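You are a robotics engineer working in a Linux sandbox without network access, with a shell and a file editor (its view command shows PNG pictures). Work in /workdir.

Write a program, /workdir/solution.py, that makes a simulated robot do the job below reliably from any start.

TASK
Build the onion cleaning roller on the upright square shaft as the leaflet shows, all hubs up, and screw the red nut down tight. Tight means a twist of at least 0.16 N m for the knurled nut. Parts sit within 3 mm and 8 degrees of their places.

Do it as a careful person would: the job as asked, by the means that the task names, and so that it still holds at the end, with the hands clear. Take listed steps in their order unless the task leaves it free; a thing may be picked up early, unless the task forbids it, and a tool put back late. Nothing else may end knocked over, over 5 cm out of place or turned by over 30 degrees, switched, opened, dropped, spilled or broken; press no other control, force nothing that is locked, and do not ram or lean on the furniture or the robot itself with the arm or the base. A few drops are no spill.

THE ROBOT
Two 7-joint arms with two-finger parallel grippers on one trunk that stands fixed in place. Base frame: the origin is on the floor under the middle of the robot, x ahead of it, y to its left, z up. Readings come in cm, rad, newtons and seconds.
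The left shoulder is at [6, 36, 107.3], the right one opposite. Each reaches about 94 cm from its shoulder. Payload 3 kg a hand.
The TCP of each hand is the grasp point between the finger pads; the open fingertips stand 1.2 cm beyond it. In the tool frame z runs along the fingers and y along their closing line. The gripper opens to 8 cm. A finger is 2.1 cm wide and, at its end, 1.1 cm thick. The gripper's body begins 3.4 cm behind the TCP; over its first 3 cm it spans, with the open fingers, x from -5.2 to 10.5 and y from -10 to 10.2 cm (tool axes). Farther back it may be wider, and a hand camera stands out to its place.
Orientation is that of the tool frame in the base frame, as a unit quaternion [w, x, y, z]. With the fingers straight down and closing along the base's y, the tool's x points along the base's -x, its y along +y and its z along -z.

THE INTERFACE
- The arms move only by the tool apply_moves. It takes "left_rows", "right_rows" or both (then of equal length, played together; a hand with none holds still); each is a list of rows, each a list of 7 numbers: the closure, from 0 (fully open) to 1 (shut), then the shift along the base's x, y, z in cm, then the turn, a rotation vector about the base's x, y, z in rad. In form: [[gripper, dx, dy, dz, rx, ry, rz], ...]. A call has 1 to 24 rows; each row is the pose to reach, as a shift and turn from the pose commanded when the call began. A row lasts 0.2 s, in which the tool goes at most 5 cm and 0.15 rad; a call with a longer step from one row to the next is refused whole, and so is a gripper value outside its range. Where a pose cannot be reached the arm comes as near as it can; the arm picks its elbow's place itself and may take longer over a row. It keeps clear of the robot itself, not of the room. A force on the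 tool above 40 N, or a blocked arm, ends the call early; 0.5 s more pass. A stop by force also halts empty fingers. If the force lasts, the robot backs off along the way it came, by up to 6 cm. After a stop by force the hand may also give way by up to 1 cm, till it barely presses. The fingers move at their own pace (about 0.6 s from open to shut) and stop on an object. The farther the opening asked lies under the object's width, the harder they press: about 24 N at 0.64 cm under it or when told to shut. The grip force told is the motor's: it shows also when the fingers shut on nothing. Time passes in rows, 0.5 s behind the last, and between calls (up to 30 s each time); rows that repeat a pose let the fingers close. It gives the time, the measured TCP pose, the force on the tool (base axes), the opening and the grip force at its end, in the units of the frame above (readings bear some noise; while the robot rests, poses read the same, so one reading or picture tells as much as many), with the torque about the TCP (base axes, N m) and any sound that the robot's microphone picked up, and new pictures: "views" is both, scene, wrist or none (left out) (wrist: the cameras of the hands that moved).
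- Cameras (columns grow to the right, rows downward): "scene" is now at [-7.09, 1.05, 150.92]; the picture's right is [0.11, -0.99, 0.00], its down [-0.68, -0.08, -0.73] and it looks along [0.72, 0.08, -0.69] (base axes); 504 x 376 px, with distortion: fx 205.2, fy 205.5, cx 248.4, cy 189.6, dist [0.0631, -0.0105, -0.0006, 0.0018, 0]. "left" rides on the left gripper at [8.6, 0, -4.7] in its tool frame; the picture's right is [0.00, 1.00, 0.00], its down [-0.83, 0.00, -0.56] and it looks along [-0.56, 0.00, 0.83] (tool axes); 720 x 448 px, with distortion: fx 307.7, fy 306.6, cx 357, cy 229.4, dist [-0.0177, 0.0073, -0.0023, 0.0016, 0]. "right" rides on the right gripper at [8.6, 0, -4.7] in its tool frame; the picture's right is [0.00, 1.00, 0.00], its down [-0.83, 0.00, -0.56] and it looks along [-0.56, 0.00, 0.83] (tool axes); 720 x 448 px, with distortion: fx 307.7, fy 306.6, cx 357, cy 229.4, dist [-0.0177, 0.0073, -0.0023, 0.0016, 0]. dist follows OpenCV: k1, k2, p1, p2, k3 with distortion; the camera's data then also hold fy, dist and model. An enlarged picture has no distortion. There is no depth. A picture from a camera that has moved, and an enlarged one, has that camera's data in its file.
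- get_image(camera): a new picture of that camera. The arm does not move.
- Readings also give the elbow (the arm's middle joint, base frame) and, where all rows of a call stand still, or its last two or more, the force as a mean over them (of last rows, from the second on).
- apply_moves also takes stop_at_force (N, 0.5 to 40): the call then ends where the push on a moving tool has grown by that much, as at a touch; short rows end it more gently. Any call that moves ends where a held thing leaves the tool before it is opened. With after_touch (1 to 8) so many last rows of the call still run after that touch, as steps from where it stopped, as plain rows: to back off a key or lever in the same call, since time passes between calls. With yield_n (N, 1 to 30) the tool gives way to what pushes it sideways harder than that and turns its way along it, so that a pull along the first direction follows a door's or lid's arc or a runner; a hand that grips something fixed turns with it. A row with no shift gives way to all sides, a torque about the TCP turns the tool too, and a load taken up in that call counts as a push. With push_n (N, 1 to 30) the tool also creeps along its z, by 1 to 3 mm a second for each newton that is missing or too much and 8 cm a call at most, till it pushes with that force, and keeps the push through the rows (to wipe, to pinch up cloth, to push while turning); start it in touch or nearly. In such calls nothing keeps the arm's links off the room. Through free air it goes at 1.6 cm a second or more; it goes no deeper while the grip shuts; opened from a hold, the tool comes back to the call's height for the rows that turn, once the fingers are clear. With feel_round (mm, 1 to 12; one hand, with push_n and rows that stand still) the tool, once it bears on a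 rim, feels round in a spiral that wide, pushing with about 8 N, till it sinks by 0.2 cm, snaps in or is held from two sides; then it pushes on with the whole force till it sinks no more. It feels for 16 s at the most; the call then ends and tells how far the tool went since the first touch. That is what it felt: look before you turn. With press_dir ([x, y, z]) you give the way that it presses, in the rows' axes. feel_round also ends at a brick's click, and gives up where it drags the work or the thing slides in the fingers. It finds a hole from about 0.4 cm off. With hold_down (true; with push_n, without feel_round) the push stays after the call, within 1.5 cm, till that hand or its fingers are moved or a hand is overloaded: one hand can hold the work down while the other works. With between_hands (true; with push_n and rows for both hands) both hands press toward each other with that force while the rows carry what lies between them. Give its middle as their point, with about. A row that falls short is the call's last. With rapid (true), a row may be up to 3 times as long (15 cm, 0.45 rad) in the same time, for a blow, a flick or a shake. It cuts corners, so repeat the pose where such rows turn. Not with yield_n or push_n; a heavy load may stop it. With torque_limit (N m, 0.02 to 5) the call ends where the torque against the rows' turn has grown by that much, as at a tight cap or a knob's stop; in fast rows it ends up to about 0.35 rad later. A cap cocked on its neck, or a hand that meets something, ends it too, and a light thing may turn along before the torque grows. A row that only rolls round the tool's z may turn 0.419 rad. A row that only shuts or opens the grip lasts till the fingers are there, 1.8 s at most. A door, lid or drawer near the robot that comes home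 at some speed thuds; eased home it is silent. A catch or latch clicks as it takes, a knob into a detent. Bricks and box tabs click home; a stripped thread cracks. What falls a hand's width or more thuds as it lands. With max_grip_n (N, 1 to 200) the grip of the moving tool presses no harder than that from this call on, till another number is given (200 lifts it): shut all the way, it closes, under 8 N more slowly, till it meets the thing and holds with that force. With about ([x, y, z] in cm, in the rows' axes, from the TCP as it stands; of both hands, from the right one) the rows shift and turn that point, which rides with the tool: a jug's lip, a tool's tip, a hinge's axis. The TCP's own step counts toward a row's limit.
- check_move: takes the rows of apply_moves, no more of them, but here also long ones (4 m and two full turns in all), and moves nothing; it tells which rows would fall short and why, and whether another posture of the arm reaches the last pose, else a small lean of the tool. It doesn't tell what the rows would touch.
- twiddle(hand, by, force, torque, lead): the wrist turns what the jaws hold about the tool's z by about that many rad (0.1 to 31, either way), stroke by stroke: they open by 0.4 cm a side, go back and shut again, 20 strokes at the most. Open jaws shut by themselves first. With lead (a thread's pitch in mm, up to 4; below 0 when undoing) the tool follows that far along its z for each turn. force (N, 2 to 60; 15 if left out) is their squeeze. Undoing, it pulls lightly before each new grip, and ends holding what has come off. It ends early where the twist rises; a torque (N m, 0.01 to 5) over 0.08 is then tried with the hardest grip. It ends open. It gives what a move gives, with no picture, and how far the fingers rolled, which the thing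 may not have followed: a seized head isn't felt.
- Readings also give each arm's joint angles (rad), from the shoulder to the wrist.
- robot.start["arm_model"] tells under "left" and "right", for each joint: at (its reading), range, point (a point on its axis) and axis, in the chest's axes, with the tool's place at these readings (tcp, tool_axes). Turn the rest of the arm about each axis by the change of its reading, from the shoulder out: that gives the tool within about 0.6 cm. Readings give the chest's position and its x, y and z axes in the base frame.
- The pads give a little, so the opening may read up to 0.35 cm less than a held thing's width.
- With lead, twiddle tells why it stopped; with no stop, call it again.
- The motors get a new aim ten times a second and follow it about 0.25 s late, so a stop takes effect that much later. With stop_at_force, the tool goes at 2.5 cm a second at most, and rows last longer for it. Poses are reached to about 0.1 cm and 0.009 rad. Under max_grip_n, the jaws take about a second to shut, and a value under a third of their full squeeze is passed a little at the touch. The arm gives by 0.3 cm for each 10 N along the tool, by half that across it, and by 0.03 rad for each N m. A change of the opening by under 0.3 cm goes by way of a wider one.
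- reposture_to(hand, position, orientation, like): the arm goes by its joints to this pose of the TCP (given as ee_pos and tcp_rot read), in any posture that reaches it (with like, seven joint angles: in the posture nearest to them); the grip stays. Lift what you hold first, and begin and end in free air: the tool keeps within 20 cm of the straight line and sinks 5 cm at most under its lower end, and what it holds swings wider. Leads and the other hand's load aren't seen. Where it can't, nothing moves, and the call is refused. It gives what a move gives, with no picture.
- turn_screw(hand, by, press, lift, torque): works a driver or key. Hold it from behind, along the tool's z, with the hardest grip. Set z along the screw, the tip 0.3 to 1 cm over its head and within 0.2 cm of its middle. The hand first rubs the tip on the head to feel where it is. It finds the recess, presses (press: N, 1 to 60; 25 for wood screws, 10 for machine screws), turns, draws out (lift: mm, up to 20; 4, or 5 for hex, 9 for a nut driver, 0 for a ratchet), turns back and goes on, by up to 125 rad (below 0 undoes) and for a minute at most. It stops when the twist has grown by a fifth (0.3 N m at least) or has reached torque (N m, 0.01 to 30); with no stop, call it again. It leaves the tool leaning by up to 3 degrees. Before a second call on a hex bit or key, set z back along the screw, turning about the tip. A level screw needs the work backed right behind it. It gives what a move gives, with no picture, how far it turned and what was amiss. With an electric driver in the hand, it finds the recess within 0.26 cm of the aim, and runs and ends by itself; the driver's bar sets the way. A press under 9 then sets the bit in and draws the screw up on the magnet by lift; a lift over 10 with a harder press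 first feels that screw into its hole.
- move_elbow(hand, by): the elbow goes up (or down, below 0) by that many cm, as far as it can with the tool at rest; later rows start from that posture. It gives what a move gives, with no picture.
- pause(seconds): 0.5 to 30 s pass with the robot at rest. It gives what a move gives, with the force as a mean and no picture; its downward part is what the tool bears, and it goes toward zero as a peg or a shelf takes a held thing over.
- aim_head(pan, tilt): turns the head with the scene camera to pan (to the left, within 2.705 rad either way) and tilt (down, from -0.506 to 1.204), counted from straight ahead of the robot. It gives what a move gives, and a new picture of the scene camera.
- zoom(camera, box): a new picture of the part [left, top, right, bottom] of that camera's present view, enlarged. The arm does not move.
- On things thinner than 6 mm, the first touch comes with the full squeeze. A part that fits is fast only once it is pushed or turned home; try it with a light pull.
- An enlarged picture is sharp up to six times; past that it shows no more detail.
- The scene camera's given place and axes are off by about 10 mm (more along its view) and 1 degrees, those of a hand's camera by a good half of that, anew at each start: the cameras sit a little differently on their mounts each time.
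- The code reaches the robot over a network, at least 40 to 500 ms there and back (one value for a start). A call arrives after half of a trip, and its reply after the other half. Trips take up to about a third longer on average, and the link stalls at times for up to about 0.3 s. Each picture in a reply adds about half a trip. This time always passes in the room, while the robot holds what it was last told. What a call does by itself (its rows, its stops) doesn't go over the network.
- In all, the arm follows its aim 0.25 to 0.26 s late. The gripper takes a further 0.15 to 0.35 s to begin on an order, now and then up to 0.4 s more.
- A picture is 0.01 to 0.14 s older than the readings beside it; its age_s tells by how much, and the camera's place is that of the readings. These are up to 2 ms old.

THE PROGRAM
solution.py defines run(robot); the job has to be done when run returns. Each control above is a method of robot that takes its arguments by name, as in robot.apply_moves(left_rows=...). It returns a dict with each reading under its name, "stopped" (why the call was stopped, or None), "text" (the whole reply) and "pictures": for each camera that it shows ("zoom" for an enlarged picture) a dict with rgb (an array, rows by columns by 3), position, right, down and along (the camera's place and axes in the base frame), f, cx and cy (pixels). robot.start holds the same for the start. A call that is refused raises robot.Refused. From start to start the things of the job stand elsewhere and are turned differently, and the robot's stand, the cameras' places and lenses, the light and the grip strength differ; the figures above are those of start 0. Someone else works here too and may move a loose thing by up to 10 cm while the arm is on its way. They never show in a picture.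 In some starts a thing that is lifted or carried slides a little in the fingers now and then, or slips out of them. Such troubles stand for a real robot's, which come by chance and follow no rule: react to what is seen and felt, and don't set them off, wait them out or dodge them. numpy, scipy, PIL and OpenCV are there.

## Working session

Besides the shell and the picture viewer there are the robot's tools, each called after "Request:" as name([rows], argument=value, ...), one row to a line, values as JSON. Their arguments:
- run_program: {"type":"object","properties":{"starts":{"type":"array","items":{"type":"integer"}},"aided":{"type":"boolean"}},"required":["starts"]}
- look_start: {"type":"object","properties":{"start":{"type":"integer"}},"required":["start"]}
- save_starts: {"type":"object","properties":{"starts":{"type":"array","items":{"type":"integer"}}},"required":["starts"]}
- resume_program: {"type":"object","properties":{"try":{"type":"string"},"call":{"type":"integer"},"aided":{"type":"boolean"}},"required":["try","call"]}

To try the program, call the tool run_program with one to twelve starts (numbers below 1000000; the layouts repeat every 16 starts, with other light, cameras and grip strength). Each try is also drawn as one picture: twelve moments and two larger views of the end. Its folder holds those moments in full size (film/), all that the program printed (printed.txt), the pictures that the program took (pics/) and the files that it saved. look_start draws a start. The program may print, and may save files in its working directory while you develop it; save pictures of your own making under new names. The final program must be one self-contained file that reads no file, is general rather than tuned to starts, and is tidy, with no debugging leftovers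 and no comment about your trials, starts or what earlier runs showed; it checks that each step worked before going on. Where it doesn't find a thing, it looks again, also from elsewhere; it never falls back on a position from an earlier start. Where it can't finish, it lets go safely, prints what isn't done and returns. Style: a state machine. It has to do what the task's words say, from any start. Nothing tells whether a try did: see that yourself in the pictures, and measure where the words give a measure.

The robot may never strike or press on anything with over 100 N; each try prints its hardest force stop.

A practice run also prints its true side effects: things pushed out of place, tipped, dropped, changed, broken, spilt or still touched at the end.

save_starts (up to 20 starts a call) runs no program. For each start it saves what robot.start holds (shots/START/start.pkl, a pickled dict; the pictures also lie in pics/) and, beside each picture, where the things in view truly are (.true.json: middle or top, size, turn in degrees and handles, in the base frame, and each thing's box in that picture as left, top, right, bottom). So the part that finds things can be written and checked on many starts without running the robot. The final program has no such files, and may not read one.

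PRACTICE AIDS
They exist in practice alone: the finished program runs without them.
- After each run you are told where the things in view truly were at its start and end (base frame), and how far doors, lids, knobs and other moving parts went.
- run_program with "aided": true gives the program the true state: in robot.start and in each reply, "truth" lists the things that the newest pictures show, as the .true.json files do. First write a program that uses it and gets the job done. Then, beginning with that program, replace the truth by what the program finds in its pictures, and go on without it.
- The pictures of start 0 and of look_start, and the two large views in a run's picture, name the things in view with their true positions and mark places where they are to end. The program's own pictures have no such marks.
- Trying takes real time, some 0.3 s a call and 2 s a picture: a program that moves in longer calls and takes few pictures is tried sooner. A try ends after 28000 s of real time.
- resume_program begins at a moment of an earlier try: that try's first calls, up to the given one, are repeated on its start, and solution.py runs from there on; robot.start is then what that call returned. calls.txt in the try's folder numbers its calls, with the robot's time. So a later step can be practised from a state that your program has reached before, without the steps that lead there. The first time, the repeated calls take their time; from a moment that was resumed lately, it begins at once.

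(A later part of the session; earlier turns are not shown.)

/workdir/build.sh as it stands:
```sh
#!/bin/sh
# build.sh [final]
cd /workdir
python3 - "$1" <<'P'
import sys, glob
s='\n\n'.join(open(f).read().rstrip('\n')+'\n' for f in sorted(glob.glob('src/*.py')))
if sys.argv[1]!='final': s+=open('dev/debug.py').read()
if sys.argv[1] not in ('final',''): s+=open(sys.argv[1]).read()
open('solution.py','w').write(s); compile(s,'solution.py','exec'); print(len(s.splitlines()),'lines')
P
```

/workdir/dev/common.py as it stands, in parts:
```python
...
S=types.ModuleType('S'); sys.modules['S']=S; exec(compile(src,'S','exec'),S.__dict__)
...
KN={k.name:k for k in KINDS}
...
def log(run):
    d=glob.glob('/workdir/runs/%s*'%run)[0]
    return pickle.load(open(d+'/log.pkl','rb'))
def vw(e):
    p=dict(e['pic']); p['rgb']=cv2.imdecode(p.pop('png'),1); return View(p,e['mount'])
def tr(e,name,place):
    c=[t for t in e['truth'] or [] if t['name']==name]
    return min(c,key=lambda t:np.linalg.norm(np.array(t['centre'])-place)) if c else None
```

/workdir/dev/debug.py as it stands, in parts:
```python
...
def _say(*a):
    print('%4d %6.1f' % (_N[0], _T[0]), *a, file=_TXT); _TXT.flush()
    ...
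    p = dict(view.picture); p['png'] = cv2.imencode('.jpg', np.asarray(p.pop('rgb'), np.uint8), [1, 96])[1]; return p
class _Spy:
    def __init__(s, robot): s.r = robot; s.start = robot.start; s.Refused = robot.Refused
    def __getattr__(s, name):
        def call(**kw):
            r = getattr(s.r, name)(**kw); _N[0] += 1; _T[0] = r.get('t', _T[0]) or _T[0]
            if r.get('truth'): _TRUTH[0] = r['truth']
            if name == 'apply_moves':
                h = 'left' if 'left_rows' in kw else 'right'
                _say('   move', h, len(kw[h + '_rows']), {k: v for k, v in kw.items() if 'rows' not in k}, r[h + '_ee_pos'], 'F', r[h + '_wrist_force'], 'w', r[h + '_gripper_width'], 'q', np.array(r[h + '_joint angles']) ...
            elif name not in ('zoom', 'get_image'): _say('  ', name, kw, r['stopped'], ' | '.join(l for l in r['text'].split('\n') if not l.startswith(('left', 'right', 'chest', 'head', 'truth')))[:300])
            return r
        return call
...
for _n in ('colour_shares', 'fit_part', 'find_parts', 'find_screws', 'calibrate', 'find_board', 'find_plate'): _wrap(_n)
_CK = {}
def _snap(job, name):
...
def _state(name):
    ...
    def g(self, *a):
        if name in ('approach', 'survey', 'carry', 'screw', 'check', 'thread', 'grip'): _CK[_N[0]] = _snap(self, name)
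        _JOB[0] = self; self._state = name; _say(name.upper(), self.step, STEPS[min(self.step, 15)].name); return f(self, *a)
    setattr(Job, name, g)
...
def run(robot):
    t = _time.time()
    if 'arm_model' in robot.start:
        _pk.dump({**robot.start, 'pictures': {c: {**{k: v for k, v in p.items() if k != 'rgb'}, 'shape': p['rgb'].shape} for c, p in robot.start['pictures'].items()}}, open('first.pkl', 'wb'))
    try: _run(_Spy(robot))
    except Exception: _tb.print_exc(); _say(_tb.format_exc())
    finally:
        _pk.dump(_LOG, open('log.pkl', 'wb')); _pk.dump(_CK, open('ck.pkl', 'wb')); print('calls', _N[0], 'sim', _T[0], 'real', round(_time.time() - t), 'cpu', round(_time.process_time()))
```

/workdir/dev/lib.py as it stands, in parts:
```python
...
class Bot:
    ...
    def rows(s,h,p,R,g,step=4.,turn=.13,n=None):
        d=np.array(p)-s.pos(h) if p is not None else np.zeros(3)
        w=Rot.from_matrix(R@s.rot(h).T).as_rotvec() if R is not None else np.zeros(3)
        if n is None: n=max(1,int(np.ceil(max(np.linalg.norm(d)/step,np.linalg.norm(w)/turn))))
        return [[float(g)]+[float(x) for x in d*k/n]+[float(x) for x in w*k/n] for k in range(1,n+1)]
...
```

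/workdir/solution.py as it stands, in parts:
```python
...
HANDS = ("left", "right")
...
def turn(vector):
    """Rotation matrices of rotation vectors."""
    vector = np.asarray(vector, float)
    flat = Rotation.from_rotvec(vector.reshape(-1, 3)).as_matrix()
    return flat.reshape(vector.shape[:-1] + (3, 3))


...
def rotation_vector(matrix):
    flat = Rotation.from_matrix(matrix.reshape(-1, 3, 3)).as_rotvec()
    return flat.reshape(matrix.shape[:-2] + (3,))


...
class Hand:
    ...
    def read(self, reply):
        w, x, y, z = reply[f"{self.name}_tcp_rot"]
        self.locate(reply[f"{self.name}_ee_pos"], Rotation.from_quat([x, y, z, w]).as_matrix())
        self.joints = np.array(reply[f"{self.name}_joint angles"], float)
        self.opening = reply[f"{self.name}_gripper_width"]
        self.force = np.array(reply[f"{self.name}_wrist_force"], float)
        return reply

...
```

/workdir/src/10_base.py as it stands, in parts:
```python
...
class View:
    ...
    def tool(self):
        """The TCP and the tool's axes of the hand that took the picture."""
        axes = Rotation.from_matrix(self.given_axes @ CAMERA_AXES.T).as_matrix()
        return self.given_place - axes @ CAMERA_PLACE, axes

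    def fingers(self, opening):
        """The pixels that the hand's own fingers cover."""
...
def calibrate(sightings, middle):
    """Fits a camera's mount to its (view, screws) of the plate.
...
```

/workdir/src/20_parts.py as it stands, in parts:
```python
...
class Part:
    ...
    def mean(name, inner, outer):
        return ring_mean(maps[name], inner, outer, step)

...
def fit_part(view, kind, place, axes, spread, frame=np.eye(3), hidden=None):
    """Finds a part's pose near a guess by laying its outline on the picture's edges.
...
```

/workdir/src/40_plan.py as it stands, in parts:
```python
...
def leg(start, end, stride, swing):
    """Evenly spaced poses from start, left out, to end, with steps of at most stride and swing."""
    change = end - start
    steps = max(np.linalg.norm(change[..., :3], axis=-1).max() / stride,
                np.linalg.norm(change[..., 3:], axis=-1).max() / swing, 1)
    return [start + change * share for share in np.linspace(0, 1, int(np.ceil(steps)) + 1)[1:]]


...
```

```bash
cd /workdir && python3 - <<'E'
import re
p='dev/debug.py'; s=open(p).read()
s=s.replace("""                _say('   move', h, len(kw[h + '_rows']), {k: v for k, v in kw.items() if 'rows' not in k}, r[h + '_ee_pos'],""","""                _say('   move', h, len(kw[h + '_rows']), {k: v for k, v in kw.items() if 'rows' not in k}, r[h + '_ee_pos'], 'e', _err(h, kw[h + '_rows'], r),""")
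s=s.replace("""class _Spy:
    def __init__(s, robot): s.r = robot;""","""_CMD = {}
def _meas(h, r):
    w, x, y, z = r[h + '_tcp_rot']; return np.array(r[h + '_ee_pos']), Rotation.from_quat([x, y, z, w]).as_matrix()
def _err(h, rows, r):
    p, R = _CMD[h]; m, M = _meas(h, r); row = np.array(rows[-1])
    if r['stopped'] and 'measured one' in r['stopped']: _CMD[h] = m, M
    elif r['stopped'] and "row's line" in r['stopped']:
        d = row[1:4] / np.linalg.norm(row[1:4]); _CMD[h] = p + d * ((m - p) @ d), R
    else: _CMD[h] = p + row[1:4], turn(row[4:]) @ R
    p, R = _CMD[h]
    return np.r_[m - p, np.degrees(rotation_vector(M @ R.T))]
class _Spy:
    def __init__(s, robot):
        for h in HANDS: _CMD[h] = _meas(h, robot.start)
        s.r = robot;""")
s=s.replace("""        _JOB[0] = self; self._state = name;""","""        if self.step >= _STOP[0]: raise SystemExit
        _JOB[0] = self; self._state = name;""").replace("_CK = {}","_CK = {}; _STOP = [99]").replace("except Exception: _tb","except SystemExit: pass\n    except Exception: _tb")
open(p,'w').write(s)
p='src/40_plan.py'; s=open(p).read()
s=s.replace("""    change = end - start
    steps = max(np.linalg.norm(change[..., :3], axis=-1).max() / stride,
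                np.linalg.norm(change[..., 3:], axis=-1).max() / swing, 1)""","""    change = end - start
    yaw, roll, lean = np.moveaxis(np.abs(change[..., 3:]), -1, 0)
    steps = max(np.linalg.norm(change[..., :3], axis=-1).max() / stride,
                np.hypot(yaw + lean, roll).max() / swing, 1)""")
open(p,'w').write(s)
E
echo '_STOP[0] = 3' > dev/stop3.py; ./build.sh dev/stop3.py; grep -n "_Spy" -A3 solution.py | head -20
```

```text
1413 lines
1349:class _Spy:
1350-    def __init__(s, robot):
1351-        for h in HANDS: _CMD[h] = _meas(h, robot.start)
1352-        s.r = robot; s.start = robot.start; s.Refused = robot.Refused
--
1408:    try: _run(_Spy(robot))
1409-    except SystemExit: pass
1410-    except Exception: _tb.print_exc(); _say(_tb.format_exc())
1411-    finally:
```

Request:
run_program(starts=[1], aided=true)

```text
start 1: the program ran to its end; ended at 194 s after 90 calls; force stops 0; side effects: none; picture: runs/011_start1/film.png
truly, at the start (base frame, cm): ball bearing middle [69.9, -9.9, 74.6], turned -73.0 degrees; end flange middle [78.5, -5.0, 74.6], turned -112.0 degrees; blue star middle [61.8, 18.7, 74.9], turned -81.0 degrees; white spacer middle [63.8, -7.5, 74.5], turned -80.0 degrees; yellow star middle [61.7, 32.5, 74.9], turned -75.0 degrees; white spacer middle [62.3, -14.7, 74.5], turned -89.0 degrees; blue star middle [73.0, 32.6, 74.9], turned -81.0 degrees; white spacer middle [59.7, -20.8, 74.5], turned -88.0 degrees; yellow star middle [85.9, 35.3, 74.9], turned -78.0 degrees; white spacer middle [62.9, -26.8, 74.5], turned -122.0 degrees; blue star middle [73.9, 17.1, 74.9], turned -82.0 degrees; end flange middle [81.4, -14.7, 74.6], turned -81.0 degrees; ball bearing middle [69.9, -19.4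, 74.6], turned -76.0 degrees; white spacer middle [69.1, -28.5, 74.5], turned -102.0 degrees; drive pulley middle [89.9, -25.6, 74.8], turned -50.0 degrees; knurled nut middle [75.0, -25.6, 74.8], turned 100.0 degrees
truly, at the end (base frame, cm): ball bearing middle [67.6, 4.0, 77.0], turned -43.0 degrees; end flange middle [67.5, 4.0, 78.2], turned -90.0 degrees; blue star middle [61.8, 18.7, 74.9], turned -81.0 degrees; white spacer middle [63.8, -7.5, 74.5], turned -80.0 degrees; yellow star middle [61.7, 32.5, 74.9], turned -75.0 degrees; white spacer middle [62.3, -14.7, 74.5], turned -89.0 degrees; blue star middle [73.0, 32.6, 74.9], turned -81.0 degrees; white spacer middle [59.7, -20.8, 74.5], turned -88.0 degrees; yellow star middle [85.9, 35.3, 74.9], turned -78.0 degrees; white spacer middle [62.9, -26.8, 74.5], turned -122.0 degrees; blue star middle [67.5, 4.0, 79.8], turned -90.0 degrees; end flange middle [81.4, -14.7, 74.6], turned -81.0 degrees; ball bearing middle [69.9, -19.4, 74.6], turned -76.0 degrees; white spacer middle [69.1, -28.5, 74.5], turned -102.0 degrees; drive pulley middle [89.9, -25.6, 74.8], turned -50.0 degrees; knurled nut middle [75.0, -25.6, 74.8], turned 100.0 degrees
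calls 90 sim 193.7 real 219 cpu 42
```

```bash
cd /workdir && grep -v "plan\|screws\|calibrate\|parts" runs/011_start1/log.txt | sed 's/ q \[.*\]//' | cut -c1-200
```

```text
   0    0.0 FIND_SHAFT 0 ball bearing
   0    0.0   find_plate [67.  4. 76.] 1.7
   0    0.0   find_board [86.    2.5  75.    0.03] 5.0
   1    8.7    move right 7 {} [44.01, -36.11, 117.34] e [ 0.01 -0.11 -0.06  0.    0.    0.  ] F [0.7, -0.4, -1.0] w 8.04  
   2   11.4    move left 10 {} [70.73, 15.8, 110.76] e [-0.12  0.25  0.03  0.19 -0.08 -0.14] F [-0.1, 0.0, 0.4] w 7.99  
   4   15.6    move left 15 {} [56.61, -0.95, 112.15] e [-0.01  0.06  0.01  0.22 -0.1   0.05] F [0.2, 0.5, 0.3] w 7.99  
   6   19.0    move left 12 {} [68.42, 2.55, 110.71] e [ 0.01  0.    0.1  -0.31  0.21 -0.19] F [0.5, -0.1, 0.0] w 7.99  
   8   23.3    move left 16 {} [67.25, 9.41, 111.94] e [ 0.01  0.02 -0.   -0.14 -0.14 -0.13] F [-0.7, -0.1, 0.0] w 7.99  
  10   28.4    move left 20 {} [61.49, 12.05, 107.64] e [ 0.03 -0.02  0.04  0.07 -0.06  0.04] F [0.3, -0.2, -0.5] w 7.99  
  12   32.5    move left 15 {} [70.59, 20.81, 117.79] e [-0.04  0.03  0.03  0.04 -0.01 -0.05] F [0.3, -0.5, -0.4] w 7.99  
  14   36.0    move left 10 {} [65.74, 20.61, 114.92] e [-0.02  0.05 -0.02 -0.06 -0.26  0.02] F [0.1, 0.1, 0.0] w 7.99  
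  15   36.0 SURVEY 0 ball bearing
  16   38.9    move left 9 {} [74.44, 20.67, 107.48] e [-0.09  0.02  0.14 -0.05  0.26 -0.02] F [0.2, 0.2, -0.2] w 7.99  
  18   42.7    move left 9 {} [72.74, 0.9, 107.18] e [ 0.06  0.17 -0.03 -0.   -0.09 -0.07] F [-0.2, 0.0, 0.1] w 7.99  
  20   48.9    move left 20 {} [46.38, 32.77, 115.58] e [-0.15  0.09 -0.   -0.06 -0.12 -0.03] F [-0.5, 0.7, -0.1] w 7.99  
  21   50.5    move left 5 {} [43.95, 35.86, 116.41] e [ 0.04 -0.01 -0.01  0.   -0.19 -0.19] F [0.7, -0.2, 0.7] w 7.99  
  22   54.2    move right 15 {} [63.65, 3.3, 109.33] e [ 0.09 -0.09 -0.18  0.06 -0.05  0.03] F [0.3, 0.6, 0.8] w 8.04  
  24   57.9    move right 13 {} [71.66, 4.33, 112.56] e [-0.01  0.02 -0.02 -0.26 -0.01 -0.03] F [-0.9, 0.2, 0.1] w 8.04  
  26   59.8    move right 5 {} [70.9, 9.15, 109.05] e [ 0.1  -0.1  -0.02 -0.   -0.07  0.02] F [0.0, 0.6, 0.0] w 8.04  
  28   62.0    move right 6 {} [73.98, 1.87, 111.8] e [ 0.14 -0.   -0.05  0.07  0.05 -0.07] F [0.1, 1.2, 0.8] w 8.04  
  30   64.6    move right 8 {} [59.23, -7.17, 109.7] e [ 0.03  0.11 -0.13  0.04  0.25 -0.01] F [0.3, 0.8, 0.2] w 8.04  
  32   69.0    move right 16 {} [62.62, 7.1, 108.88] e [ 0.08  0.02  0.05 -0.25 -0.26 -0.13] F [0.4, -0.4, -0.2] w 8.04  
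  34   74.0    move right 20 {} [70.07, -4.3, 109.15] e [-0.08 -0.03  0.08  0.02  0.13  0.02] F [0.6, 0.3, 0.2] w 8.04  
  35   75.6    move right 5 {} [70.86, -5.43, 109.14] e [-0.05 -0.02  0.05  0.13  0.01 -0.03] F [0.2, 0.7, 0.4] w 8.04  
  37   78.8    move right 10 {} [64.47, -11.27, 117.13] e [-0.08 -0.02  0.08 -0.11  0.19 -0.13] F [0.4, -0.9, 0.3] w 8.04  
  39   82.2    move right 12 {} [56.54, 0.25, 113.79] e [ 0.05 -0.07 -0.04 -0.19 -0.17  0.01] F [-0.3, -0.4, 1.4] w 8.04  
  41   86.2    move right 13 {} [67.26, -4.07, 104.64] e [-0.04 -0.02  0.05  0.04 -0.21  0.  ] F [-0.2, 1.3, 0.7] w 8.04  
  43   89.7    move right 12 {} [75.19, -12.25, 107.3] e [ 0.    0.06  0.03 -0.01  0.09  0.02] F [0.5, -0.1, 0.0] w 8.04  
  44   89.7   find_board [86.5   3.   74.01  0.  ] 1.3
  44   89.7 APPROACH 0 ball bearing
  45   96.5    move right 15 {} [70.05, -9.82, 82.68] e [ 0.06  0.22  0.25 -0.1  -0.24  0.13] F [0.2, 0.3, 0.8] w 5.59  
  46   96.5   fit ball bearing place [ 69.94 -10.06  74.01] moved [-0.04 -0.02  0.  ] turn [0. 0. 0.] score 0.74 1.2
  46   96.5 GRIP 0 ball bearing
  47   99.6    move right 5 {} [69.87, -10.24, 77.77] e [-0.01  0.04  0.15 -0.06 -0.09  0.15] F [0.3, -0.1, 0.0] w 5.59  
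  48  101.8    move right 8 {'stop_at_force': 6} [69.9, -10.21, 75.29] e [ 0.02  0.07  0.07 -0.06 -0.09  0.15] F [-0.1, -0.2, 0.0] w 5.59  
  49  103.5    move right 1 {} [69.89, -10.21, 75.31] e [ 0.01  0.07  0.09 -0.06 -0.09  0.06] F [-0.2, -0.6, -0.3] w 4.08  
  50  104.8    move right 4 {} [69.81, -10.28, 78.82] e [-0.07 -0.    0.1  -0.06 -0.09  0.06] F [-0.2, -0.3, -1.1] w 4.08  
  50  104.8 CARRY 0 ball bearing
  51  109.0    move right 17 {} [67.39, 3.84, 102.15] e [-0.06  0.02  0.03 -0.14  0.11  0.1 ] F [0.1, -0.1, -0.4] w 4.08  
  52  109.0   fit ball bearing place [ 67.23   4.06 100.76] moved [-0.14  0.19  0.08] turn [ 0.64  0.5  -0.01] score 0.57 1.3
  52  109.0 THREAD 0 ball bearing
  53  112.0    move right 4 {} [67.6, 3.91, 101.12] e [-0.11  0.1   0.05 -0.16 -0.09  0.09] F [0.0, -0.1, -0.7] w 4.08  
  54  113.5    move right 5 {'stop_at_force': 6} [67.7, 3.86, 99.07] e [-0.01  0.05 -0.   -0.16 -0.09  0.09] F [0.1, 0.3, -0.6] w 4.08  
  55  116.7    move right 13 {'stop_at_force': 8} [67.68, 3.82, 96.17] e [-0.03  0.01  0.07 -0.16 -0.09  0.09] F [0.4, -1.9, -1.5] w 4.08  
  56  117.7    move right 1 {} [67.68, 3.82, 96.18] e [-0.03  0.01  0.08 -0.16 -0.09  0.09] F [-0.5, 0.6, 0.2] w 5.6  thud
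  56  117.7 CHECK 0 ball bearing
  57  119.5    move right 6 {} [67.66, 3.76, 105.35] e [-0.05 -0.05 -0.05 -0.16 -0.09  0.09] F [0.3, -0.4, -0.1] w 5.6  
  58  119.5   fit ball bearing place [67.57  4.01 76.6 ] moved [ 0.06 -0.03  0.19] turn [0. 0. 0.] score 0.63 1.3
  58  119.5   colour [1.]
  58  119.5 APPROACH 1 end flange
  59  125.2    move right 15 {} [76.95, -5.13, 82.91] e [ 0.22  0.14  0.11  0.15 -0.04 -0.08] F [0.7, 0.1, 0.7] w 4.41  
  60  125.2   fit end flange place [78.55 -5.   74.01] moved [-0.28  0.24  0.  ] turn [  0.     0.   -21.66] score 0.68 1.8
  60  125.2 APPROACH 1 end flange
  61  129.8    move right 6 {} [77.02, -4.79, 82.65] e [ 0.08  0.07  0.03  0.02 -0.02 -0.05] F [-0.9, 0.4, -0.1] w 4.41  
  62  129.8   fit end flange place [78.56 -4.99 74.01] moved [-0.29  0.15  0.  ] turn [  0.   0. -23.] score 0.63 1.7
  62  129.8 GRIP 1 end flange
  63  133.5    move right 5 {} [77.8, -5.02, 78.17] e [-0.17 -0.04 -0.03 -0.03 -0.04 -0.26] F [0.0, 0.0, 0.5] w 4.41  
  64  135.6    move right 8 {'stop_at_force': 6} [78.38, -5.06, 75.83] e [-0.05  0.02 -0.02 -0.04 -0.15 -0.25] F [0.3, 0.8, 0.5] w 4.41  
  65  137.3    move right 1 {} [78.37, -5.06, 75.84] e [-0.06  0.02 -0.01 -0.04 -0.15 -0.25] F [-0.2, 0.5, -1.2] w 2.87  
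  66  138.7    move right 4 {} [77.76, -4.85, 79.29] e [ 0.01  0.08  0.01 -0.04 -0.15 -0.25] F [0.8, -0.2, -0.5] w 2.87  
  66  138.7 CARRY 1 end flange
  67  142.8    move right 17 {} [67.4, 3.88, 102.87] e [ 0.02 -0.05  0.12 -0.12 -0.02 -0.25] F [-0.4, -0.9, -0.3] w 2.87  
  68  142.8   fit end flange place [ 67.49   3.95 100.94] moved [ 0.07  0.03 -0.06] turn [0.55 0.11 0.31] score 0.40 1.6
  68  142.8 THREAD 1 end flange
  69  146.0    move right 4 {} [67.37, 3.97, 101.62] e [-0.02 -0.06  0.1   0.27  0.09 -0.07] F [-0.2, 0.5, -0.4] w 2.87  
  70  147.6    move right 5 {'stop_at_force': 6} [67.35, 4.02, 99.54] e [-0.04 -0.01  0.02  0.27  0.09 -0.07] F [0.2, 0.2, -0.6] w 2.87  
  71  151.2    move right 15 {'stop_at_force': 8} [67.42, 4.0, 96.24] e [ 0.03 -0.03  0.02  0.27  0.09 -0.07] F [0.4, 0.3, -1.4] w 2.87  
  72  152.8    move right 1 {} [67.42, 4.01, 96.24] e [ 0.03 -0.02  0.02 -0.19  0.04 -0.  ] F [0.5, -0.3, 0.0] w 4.39  thud
  72  152.8 CHECK 1 end flange
  73  154.5    move right 6 {} [67.45, 3.93, 105.36] e [ 0.06 -0.1   0.06 -0.19  0.04 -0.  ] F [0.5, -0.1, 0.8] w 4.39  
  74  154.5   fit end flange place [67.57  4.07 77.62] moved [0.06 0.03 0.01] turn [0.   0.   0.36] score 0.45 1.5
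  74  154.5   colour [0.92]
  74  154.5 APPROACH 2 blue star
  75  161.4    move right 20 {} [49.3, -26.85, 113.78] e [-0.07 -0.13 -0.01  0.26  0.03 -0.32] F [0.8, 0.7, -0.9] w 4.39  
  76  163.8    move right 9 {} [43.96, -36.0, 116.28] e [-0.   -0.06 -0.05  0.2  -0.06  0.06] F [0.2, 0.0, 0.4] w 4.39  
  77  168.4    move left 20 {} [74.1, 16.84, 83.19] e [ 0.16  0.01  0.02  0.12 -0.09  0.38] F [0.2, -1.2, 0.4] w 4.6  
  78  168.4   fit blue star place [73.85 17.07 74.  ] moved [ 0.12 -0.04  0.  ] turn [0.   0.   8.51] score 0.71 2.2
  78  168.4 GRIP 2 blue star
  79  172.5    move left 5 {} [73.65, 17.03, 78.58] e [-0.   -0.04  0.06  0.15 -0.2  -0.03] F [-0.5, 0.2, 1.1] w 4.6  
  80  174.7    move left 8 {'stop_at_force': 6} [73.64, 17.1, 76.15] e [-0.01  0.03  0.03  0.15 -0.2  -0.03] F [0.0, 0.3, 0.4] w 4.6  
  81  176.4    move left 1 {} [73.64, 17.09, 76.15] e [-0.01  0.02  0.03  0.15 -0.2  -0.03] F [0.5, 0.4, 0.1] w 3.06  
  82  177.8    move left 4 {} [73.56, 17.1, 79.69] e [-0.09  0.03  0.07  0.05  0.04 -0.03] F [0.1, 0.8, 0.2] w 3.06  
  82  177.8 CARRY 2 blue star
  83  181.8    move left 17 {} [67.37, 4.02, 102.93] e [ 0.03  0.02 -0.09  0.03 -0.09  0.15] F [-0.6, 0.0, -0.2] w 3.06  
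  84  181.8   fit blue star place [ 67.72   3.93 100.67] moved [ 0.3  -0.08 -0.12] turn [-0.22 -0.13 -0.15] score 0.47 1.8
  84  181.8 THREAD 2 blue star
  85  185.2    move left 4 {} [67.14, 4.02, 101.97] e [-0.01 -0.03 -0.08 -0.24 -0.2  -0.3 ] F [0.4, -0.6, -0.5] w 3.06  
  86  186.8    move left 5 {'stop_at_force': 6} [67.2, 4.03, 99.96] e [ 0.05 -0.02 -0.09 -0.24 -0.2  -0.3 ] F [0.1, 1.0, -0.7] w 3.06  
  87  190.8    move left 17 {'stop_at_force': 8} [67.2, 4.04, 96.32] e [ 0.05 -0.01  0.07 -0.14 -0.32 -0.19] F [2.5, 1.5, 0.8] w 3.06  
  88  191.9    move left 1 {} [67.11, 4.02, 96.35] e [-0.04 -0.03  0.1  -0.18  0.26 -0.19] F [-0.5, 0.2, 0.4] w 4.56  thud
  88  191.9 CHECK 2 blue star
  89  193.7    move left 6 {} [67.26, 4.04, 105.34] e [ 0.11 -0.01 -0.14 -0.18  0.26 -0.19] F [-0.4, -0.7, -0.3] w 4.56  
  90  193.7   fit blue star place [67.52  3.98 78.93] moved [-0.01 -0.03  0.03] turn [ 0.    0.   -0.19] score 0.56 1.7
  90  193.7   colour [1.]
```

```bash
cd /workdir && cat dev/t10.py dev/t6.py; python3 dev/t10.py 010_start1
```

```text
from common import *
M={'left':np.array([-0.42,0.06,0.30,-0.011,-0.0135,0.0128]),'right':np.array([0.23,0.40,0.785,0.002,0.002,0.003])}
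out=[]
for run in ['007','008']:
  for e in log(run):
    if e['f']=='fit_part' and e['state'] in('carry',) and not (run=='007' and e['n']>44):
        k=KN[e['kind']]; e['mount']=M[e['hand']]; v=vw(e); t=tr(e,k.name,e['out'][0]); T=np.array(t['centre'])
        hid=v.fingers(e['opening']); ray=T-v.place; ray/=np.linalg.norm(ray); side=np.cross(ray,UP); side/=np.linalg.norm(side)
        F=np.c_[side,np.cross(ray,side),ray]; tcp,R=v.tool()
        p,a,sc=fit_part(v,k,e['args'][0],e['args'][1],(0.6, 0.15, 0.6, 0.01, 0.2, 0.3),R,hid)
        d=p+a[:,2]*k.height/2-T
        out.append('%s %s ray %s tool %s tilt %s/%s yaw %.1f sc %.2f'%(k.name,e['hand'],d@F,d@R,np.degrees(rotation_vector(a@turn_z(-np.arctan2(a[1,0],a[0,0])))@R)[:2],t['tilt'],wrap(np.degrees(np.arctan2(a[1,0],a[0,0]))-t['yaw'],90)*k.square,sc))
print('\n'.join(sorted(out)))
from common import *
ims=[]
for e in log(sys.argv[1]):
    if e['f']=='fit_part' and e['state']==sys.argv[2]:
        k=KN[e['kind']]; v=vw(e); p,a,sc=e['out']; t=tr(e,k.name,p)
        if t: print(e['n'],e['hand'],k.name,'err',p+a[:,2]*k.height/2-t['centre'],'guess err',e['args'][0]+e['args'][1][:,2]*k.height/2-t['centre'],'tilt',t['tilt'],round(np.degrees(np.arccos(a[2,2])),1),'yaw',round(wrap(np.degrees(np.arctan2(a[1,0],a[0,0]))-t['yaw'],90),1),'tcp',v.tool()[0])
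        if e['step'] in eval(sys.argv[3]): ims.append(draw(v,k,p,a))
sheet(ims,2)
ball bearing right ray [ 0.03  0.06 -0.05] tool [ 0.08 -0.03  0.02] tilt [ 0.21 -0.21]/0 yaw -0.0 sc 0.59
ball bearing right ray [-0.01  0.1   0.11] tool [-0.04  0.01  0.14] tilt [0.75 0.28]/2 yaw -0.0 sc 0.64
ball bearing right ray [0.02 0.09 0.05] tool [ 0.   -0.02  0.11] tilt [ 0.28 -0.79]/0 yaw -0.0 sc 0.64
ball bearing right ray [0.05 0.09 0.17] tool [-0.09 -0.05  0.17] tilt [-0.13 -1.64]/0 yaw -0.0 sc 0.62
blue star left ray [-0.04  0.12  0.1 ] tool [-0.01  0.04  0.16] tilt [-0.44 -0.29]/0 yaw -0.1 sc 0.50
blue star left ray [-0.1   0.08  0.11] tool [-0.04  0.1   0.13] tilt [0.28 0.28]/0 yaw -0.1 sc 0.48
blue star left ray [0.02 0.05 0.19] tool [-0.13 -0.01  0.15] tilt [0.31 0.14]/1 yaw -0.2 sc 0.49
drive pulley right ray [0.03 0.06 0.03] tool [ 0.   -0.03  0.07] tilt [-0.26  0.  ]/0 yaw 0.2 sc 0.66
end flange right ray [-0.01  0.1   0.1 ] tool [-0.03  0.01  0.14] tilt [-0.08  0.85]/0 yaw -1.2 sc 0.48
end flange right ray [-0.05  0.11 -0.04] tool [0.09 0.05 0.07] tilt [-0.33  1.2 ]/0 yaw 1.2 sc 0.53
knurled nut right ray [ 0.05  0.07 -0.01] tool [ 0.05 -0.05  0.05] tilt [-0.7   1.31]/3 yaw -0.0 sc 0.53
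knurled nut right ray [0.01 0.04 0.16] tool [-0.11 -0.01  0.12] tilt [-0.32 -2.15]/0 yaw -0.0 sc 0.52
white spacer right ray [-0.    0.11  0.07] tool [-0.    0.    0.14] tilt [0.11 0.8 ]/0 yaw 0.0 sc 0.48
white spacer right ray [-0.03  0.12  0.18] tool [-0.08  0.03  0.2 ] tilt [-0.42  0.1 ]/0 yaw 0.0 sc 0.41
white spacer right ray [-0.04  0.09  0.08] tool [-0.02  0.04  0.12] tilt [-0.2   1.08]/0 yaw -0.0 sc 0.40
white spacer right ray [-0.06  0.07  0.22] tool [-0.15  0.05  0.18] tilt [-0.42 -0.17]/0 yaw -0.0 sc 0.47
white spacer right ray [0.04 0.1  0.11] tool [-0.04 -0.04  0.14] tilt [0.01 0.14]/0 yaw -0.0 sc 0.47
yellow star left ray [-0.01  0.05  0.23] tool [-0.15  0.02  0.17] tilt [-0.58  0.1 ]/0 yaw 0.7 sc 0.48
yellow star left ray [0.06 0.03 0.05] tool [-0.03 -0.06  0.05] tilt [ 0.16 -0.  ]/0 yaw -0.2 sc 0.54
```

```bash
cd /workdir/dev && python3 t6.py 010_start1 carry "(4,9,11,15)"; python3 t6.py 010_start1 approach "(1,)" > /tmp/o.txt; cat /tmp/o.txt; python3 t6.py 010_start1 carry "(4,9,11,15,13)" >/dev/null
```

```text
87 right ball bearing err [ 0.05  0.09 -0.14] guess err [-0.04  0.07 -0.17] tilt 0 2.3 yaw -12.4 tcp [ 67.56   3.86 102.28]
105 right end flange err [-0.   -0.03 -0.08] guess err [0.08 0.   0.08] tilt 0 1.1 yaw 0.7 tcp [ 67.42   3.89 102.69]
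121 left blue star err [ 0.11  0.01 -0.15] guess err [-0.01  0.04 -0.1 ] tilt 0 0.5 yaw -0.8 tcp [ 67.49   3.94 102.85]
136 right white spacer err [ 0.04  0.03 -0.21] guess err [-0.04 -0.04 -0.1 ] tilt 0 0.7 yaw -10.0 tcp [ 67.56   4.36 102.4 ]
151 left yellow star err [-0.16  0.07  0.02] guess err [-0.01  0.04  0.62] tilt 2 0.6 yaw 1.6 tcp [ 67.69   3.94 103.07]
153 left yellow star err [ 0.11 -0.   -0.18] guess err [-0.17  0.05  0.02] tilt 1 0.7 yaw -0.2 tcp [ 67.66   3.91 103.68]
168 right white spacer err [ 0.02  0.15 -0.2 ] guess err [-0.07  0.02  0.12] tilt 1 0.8 yaw -16.6 tcp [ 67.53   4.12 102.52]
183 left blue star err [ 0.02  0.03 -0.08] guess err [ 0.13 -0.04  0.09] tilt 0 0.2 yaw -0.2 tcp [ 67.83   3.87 103.04]
198 right white spacer err [ 0.04  0.05 -0.15] guess err [-0.26 -0.11  0.05] tilt 0 0.8 yaw -1.7 tcp [ 67.34   4.19 102.35]
214 left yellow star err [ 0.02 -0.09 -0.1 ] guess err [ 0.09 -0.01 -0.05] tilt 0 0.4 yaw -0.2 tcp [ 67.74   3.96 103.09]
229 right white spacer err [ 0.05  0.1  -0.16] guess err [0.   0.06 0.32] tilt 0 0.9 yaw 34.5 tcp [ 67.41   4.26 102.32]
231 right white spacer err [ 0.09  0.06 -0.14] guess err [ 0.07  0.04 -0.13] tilt 1 0.6 yaw 34.5 tcp [ 67.5    3.91 102.85]
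248 left blue star err [ 0.07 -0.01 -0.07] guess err [ 0.04 -0.03 -0.03] tilt 0 0.4 yaw -0.4 tcp [ 67.44   3.98 103.02]
266 right end flange err [-0.03  0.04 -0.06] guess err [-0.04  0.07  0.2 ] tilt 1 2.3 yaw 1.3 tcp [ 67.46   4.18 102.94]
268 right end flange err [ 0.01  0.09 -0.13] guess err [ 0.03  0.07 -0.1 ] tilt 1 2.9 yaw 0.4 tcp [ 67.46   4.17 103.11]
282 right ball bearing err [ 0.02  0.02 -0.1 ] guess err [0.01 0.03 0.07] tilt 0 1.4 yaw -13.6 tcp [ 67.41   4.13 102.62]
296 right white spacer err [-0.03  0.16 -0.19] guess err [ 0.05 -0.03  0.  ] tilt 0 0.3 yaw 12.5 tcp [ 67.46   3.97 102.2 ]
310 right drive pulley err [-0.05  0.07 -0.02] guess err [0.07 0.06 0.22] tilt 0 0.3 yaw -1.3 tcp [ 67.54   4.2  102.88]
324 right knurled nut err [ 0.05 -0.06 -0.01] guess err [ 0.08 -0.06  0.39] tilt 0 0.6 yaw -13.8 tcp [ 67.68   3.94 102.54]
49 right ball bearing err [-0.07  0.08 -0.  ] guess err [-0.05  0.02 -0.  ] tilt 0 0.0 yaw -17.0 tcp [69.95 -9.62 82.89]
64 right ball bearing err [-0.09 -0.02 -0.  ] guess err [-0.05  0.   -0.  ] tilt 0 0.0 yaw -17.0 tcp [70.12 -9.99 82.53]
81 right ball bearing err [-0.05  0.03 -0.  ] guess err [ 0.   -0.03 -0.  ] tilt 0 0.0 yaw -13.0 tcp [69.96 -9.4  82.63]
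97 right end flange err [0.02 0.03 0.05] guess err [ 0.25 -0.03  0.05] tilt 0 0.0 yaw 0.4 tcp [75.78 -4.86 82.78]
99 right end flange err [0.03 0.03 0.05] guess err [0.32 0.03 0.05] tilt 0 nan yaw -0.1 tcp [76.99 -4.92 82.64]
115 left blue star err [-0.02  0.01 -0.01] guess err [-0.1  -0.08 -0.01] tilt 0 0.0 yaw 0.5 tcp [74.23 17.18 83.34]
130 right white spacer err [-0.12 -0.04  0.05] guess err [-0.35 -0.23  0.05] tilt 0 0.0 yaw -10.0 tcp [63.93 -7.39 82.42]
145 left yellow star err [-0.05  0.01 -0.01] guess err [-0.12  0.01 -0.01] tilt 0 0.0 yaw 0.0 tcp [61.84 32.57 83.14]
162 right white spacer err [-0.13 -0.05  0.05] guess err [-0.35 -0.23  0.05] tilt 0 0.0 yaw -1.0 tcp [ 61.8  -14.69  82.38]
177 left blue star err [ 0.03  0.03 -0.01] guess err [-0.07  0.01 -0.01] tilt 0 0.0 yaw -0.2 tcp [61.95 19.09 83.14]
192 right white spacer err [-0.1   0.03  0.05] guess err [-0.3   0.02  0.05] tilt 0 0.0 yaw -2.0 tcp [ 59.85 -20.65  82.46]
208 left yellow star err [ 0.07  0.05 -0.01] guess err [ 0.13  0.06 -0.01] tilt 0 0.0 yaw -0.2 tcp [85.13 34.16 83.23]
223 right white spacer err [-0.06  0.    0.05] guess err [-0.2   0.02  0.05] tilt 0 0.0 yaw 32.0 tcp [ 62.47 -26.66  82.39]
242 left blue star err [ 0.01 -0.03 -0.01] guess err [-0.17 -0.09 -0.01] tilt 0 0.0 yaw 0.5 tcp [72.84 32.44 83.18]
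258 right end flange err [-0.05  0.08  0.05] guess err [-0.03  0.13  0.05] tilt 0 0.0 yaw 0.2 tcp [ 79.17 -12.16  82.34]
260 right end flange err [-0.03  0.09  0.05] guess err [-0.05  0.08  0.05] tilt 0 0.0 yaw -0.2 tcp [ 79.04 -12.85  82.4 ]
276 right ball bearing err [ 0.06 -0.1  -0.  ] guess err [ 0.   -0.03 -0.  ] tilt 0 0.0 yaw -14.0 tcp [ 70.07 -19.49  82.38]
290 right white spacer err [ 0.01 -0.05  0.05] guess err [-0.1  -0.23  0.05] tilt 0 0.0 yaw 12.0 tcp [ 68.91 -28.74  82.59]
304 right drive pulley err [ 0.03  0.04 -0.  ] guess err [ 0.02 -0.03 -0.  ] tilt 0 0.0 yaw -0.0 tcp [ 87.14 -26.51  81.99]
318 right knurled nut err [ 0.01  0.   -0.  ] guess err [ 0.    0.02 -0.  ] tilt 0 0.0 yaw -10.0 tcp [ 74.76 -25.86  82.77]/workdir/dev/t6.py:6: RuntimeWarning: invalid value encountered in arccos
  if t: print(e['n'],e['hand'],k.name,'err',p+a[:,2]*k.height/2-t['centre'],'guess err',e['args'][0]+e['args'][1][:,2]*k.height/2-t['centre'],'tilt',t['tilt'],round(np.degrees(np.arccos(a[2,2])),1),'yaw',round(wrap(np.degrees(np.arctan2(a[1,0],a[0,0]))-t['yaw'],90),1),'tcp',v.tool()[0])
```

View /workdir/v/a.png

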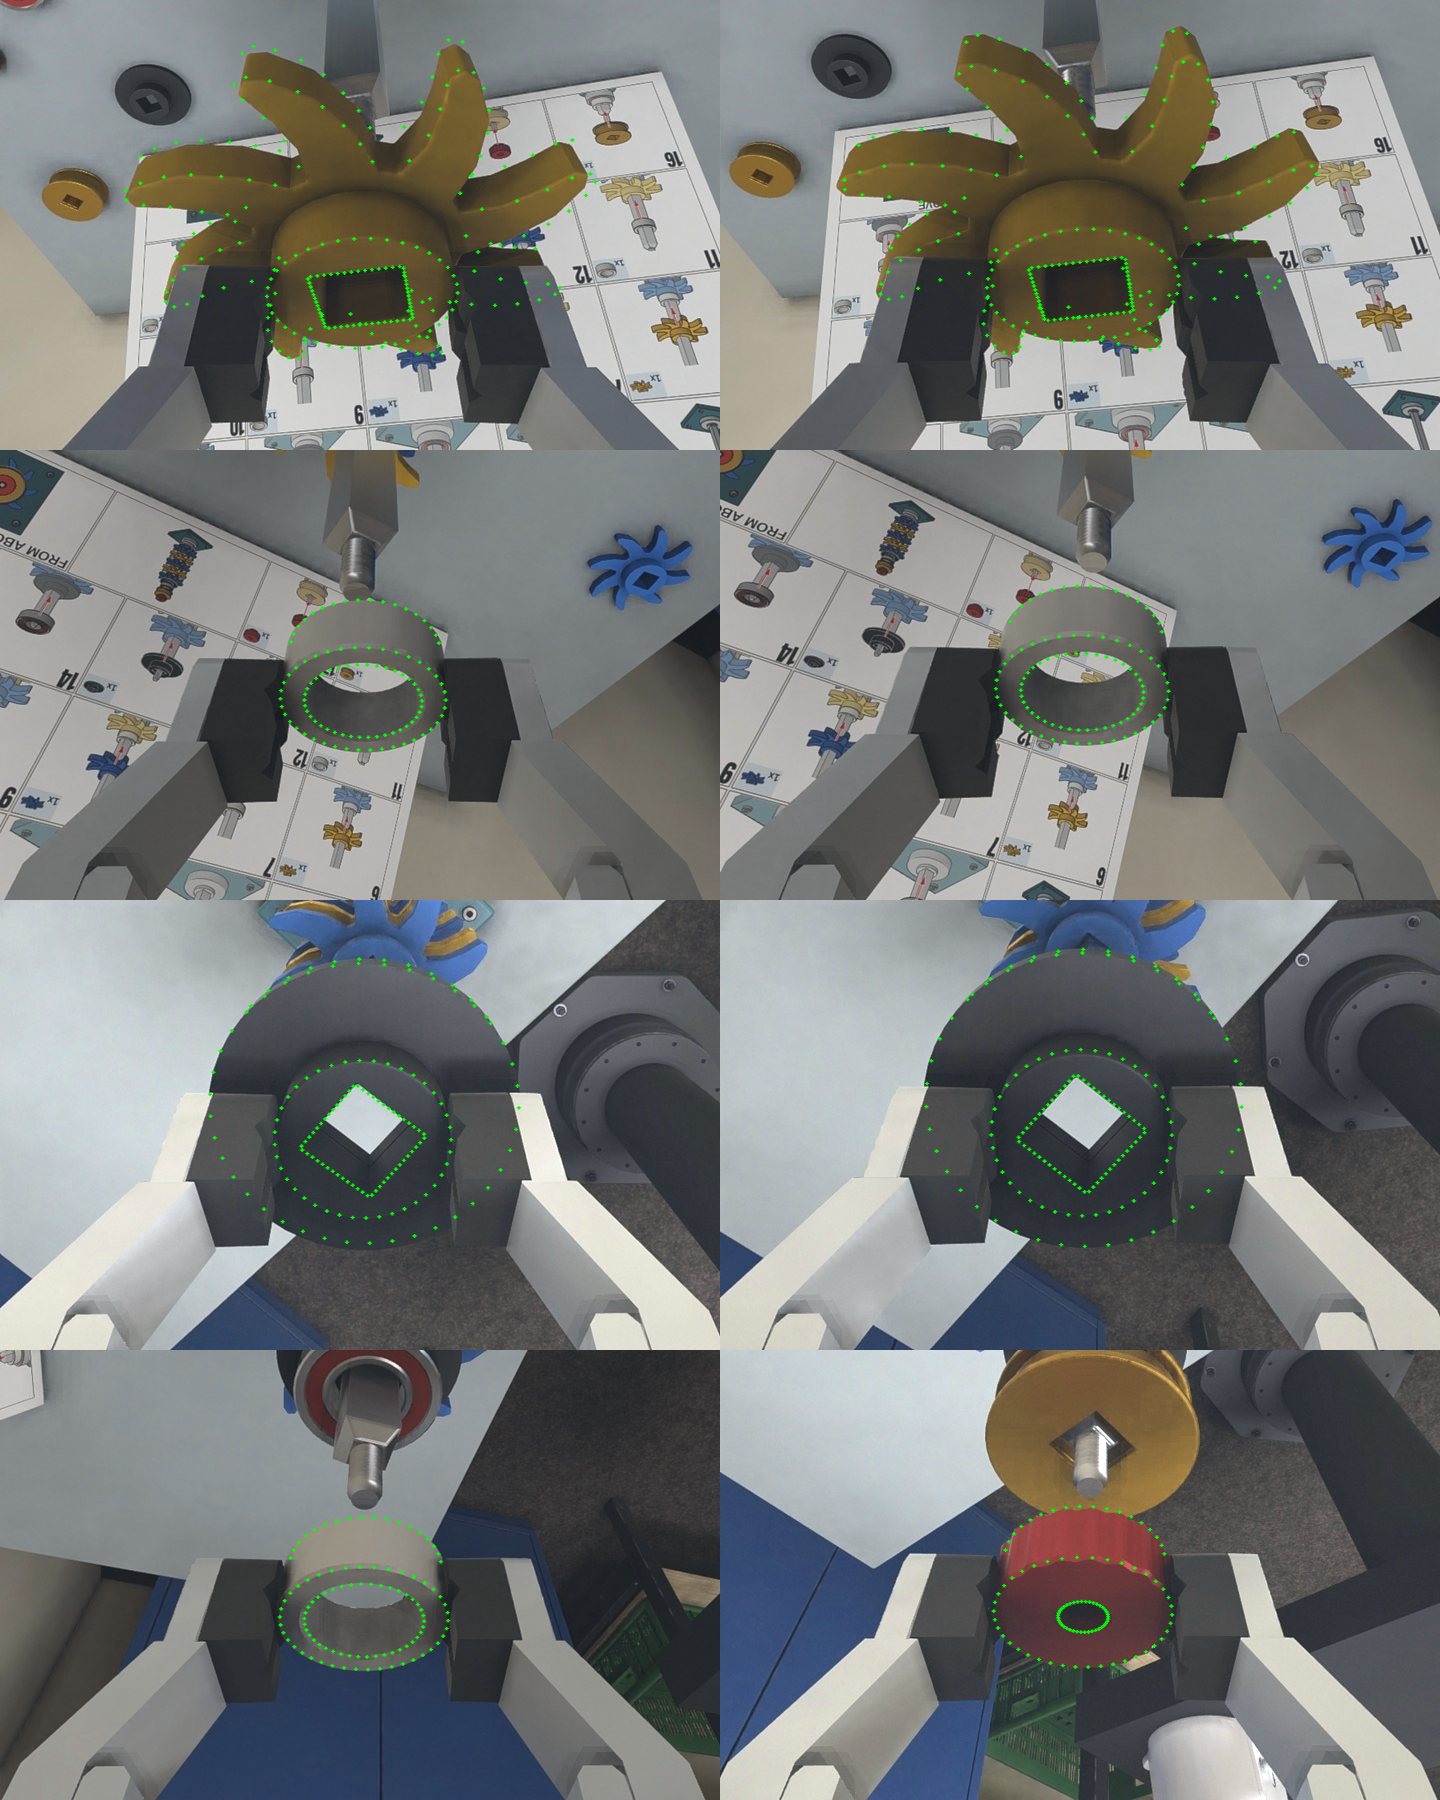

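```bash
cd /workdir/dev && cat > t13.py <<'E'
from common import *
half=float(sys.argv[1]); S.SCREW_HALF=half
for run in sys.argv[2:]:
    L=log(run); M={}; F={}
    for h in HANDS:
        sg=[(vw(e),e['out']) for e in L if e['f']=='find_screws' and e['hand']==h and len(e['out'])>=3]
        m,mid,yaw,mis=S.calibrate(sg,np.array([67.5,4,75.25])); M[h]=m; F[h]=mid
        print(run,h,m[:3],np.degrees(m[3:]),mid,round(mis,3))
    for state in ('carry','approach'):
      for h in HANDS:
        D=[]
        for e in L:
          if e['f']=='fit_part' and e['state']==state and e['hand']==h:
            k=KN[e['kind']]; e['mount']=M[h]; v=vw(e); t=tr(e,k.name,e['out'][0])
            if not t: continue
            T=np.array(t['centre']); tcp,R=v.tool(); hid=v.fingers(e['opening'])
            if state=='carry': p,a,sc=fit_part(v,k,e['out'][0],e['out'][1],(0.5,0.15,0.5,0.01,0.1,0.1),R,hid)
            else: p,a,sc=fit_part(v,k,np.r_[e['out'][0][:2],F[h][2]-1.25],e['out'][1],(0.4,0.4,0,0,0,0.1),np.eye(3),hid)
            D.append((p+a[:,2]*k.height/2-T)@R)
        if D: print('  ',state,h,len(D),'mean',np.mean(D,0),'sd',np.std(D,0))
E
(python3 t13.py 4.2 008 010_start1 > /tmp/a.txt &  python3 t13.py 4.215 008 010_start1 > /tmp/b.txt; wait); cat /tmp/a.txt; echo; cat /tmp/b.txt
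```

```text
008 left [-0.4   0.04  0.32] [-0.63 -0.82  0.76] [67.53  4.03 75.23] 0.057
008 right [0.25 0.4  0.79] [0.12 0.09 0.15] [67.47  4.01 75.24] 0.042
   carry left 5 mean [-0.08  0.02  0.16] sd [0.05 0.05 0.04]
   carry right 12 mean [-0.02  0.01  0.11] sd [0.07 0.04 0.05]
   approach left 5 mean [ 0.05 -0.02  0.03] sd [0.04 0.03 0.01]
   approach right 14 mean [ 0.11 -0.01 -0.03] sd [0.05 0.03 0.02]
010_start1 left [-0.3  -0.1   0.56] [-0.05 -0.12 -0.03] [67.55  4.01 75.24] 0.051
010_start1 right [0.36 0.72 0.01] [0.03 0.01 0.14] [67.5   4.05 75.25] 0.051
   carry left 6 mean [-0.07  0.04  0.12] sd [0.04 0.03 0.04]
   carry right 13 mean [-0.08  0.01  0.12] sd [0.04 0.04 0.06]
   approach left 5 mean [0.03 0.01 0.01] sd [0.04 0.02 0.01]
   approach right 15 mean [ 0.05 -0.01 -0.03] sd [0.06 0.03 0.03]

008 left [-0.39  0.02  0.31] [-0.65 -0.83  0.73] [67.55  4.02 75.11] 0.097
008 right [0.24 0.37 0.75] [0.11 0.07 0.14] [67.49  3.99 75.12] 0.063
   carry left 5 mean [-0.06  0.03  0.15] sd [0.04 0.05 0.04]
   carry right 12 mean [0.02 0.   0.11] sd [0.07 0.04 0.05]
   approach left 5 mean [-0.01 -0.01  0.14] sd [0.04 0.03 0.  ]
   approach right 14 mean [ 0.08 -0.03  0.09] sd [0.05 0.03 0.02]
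010_start1 left [-0.3  -0.13  0.52] [-0.09 -0.15 -0.01] [67.55  3.98 75.14] 0.095
010_start1 right [ 0.37  0.69 -0.02] [0.01 0.02 0.15] [67.52  4.07 75.13] 0.061
   carry left 6 mean [-0.02  0.03  0.1 ] sd [0.04 0.02 0.04]
   carry right 13 mean [-0.04  0.02  0.11] sd [0.06 0.04 0.07]
   approach left 5 mean [-0.01  0.01  0.11] sd [0.04 0.02 0.  ]
   approach right 15 mean [0.01 0.   0.09] sd [0.06 0.03 0.03]
```

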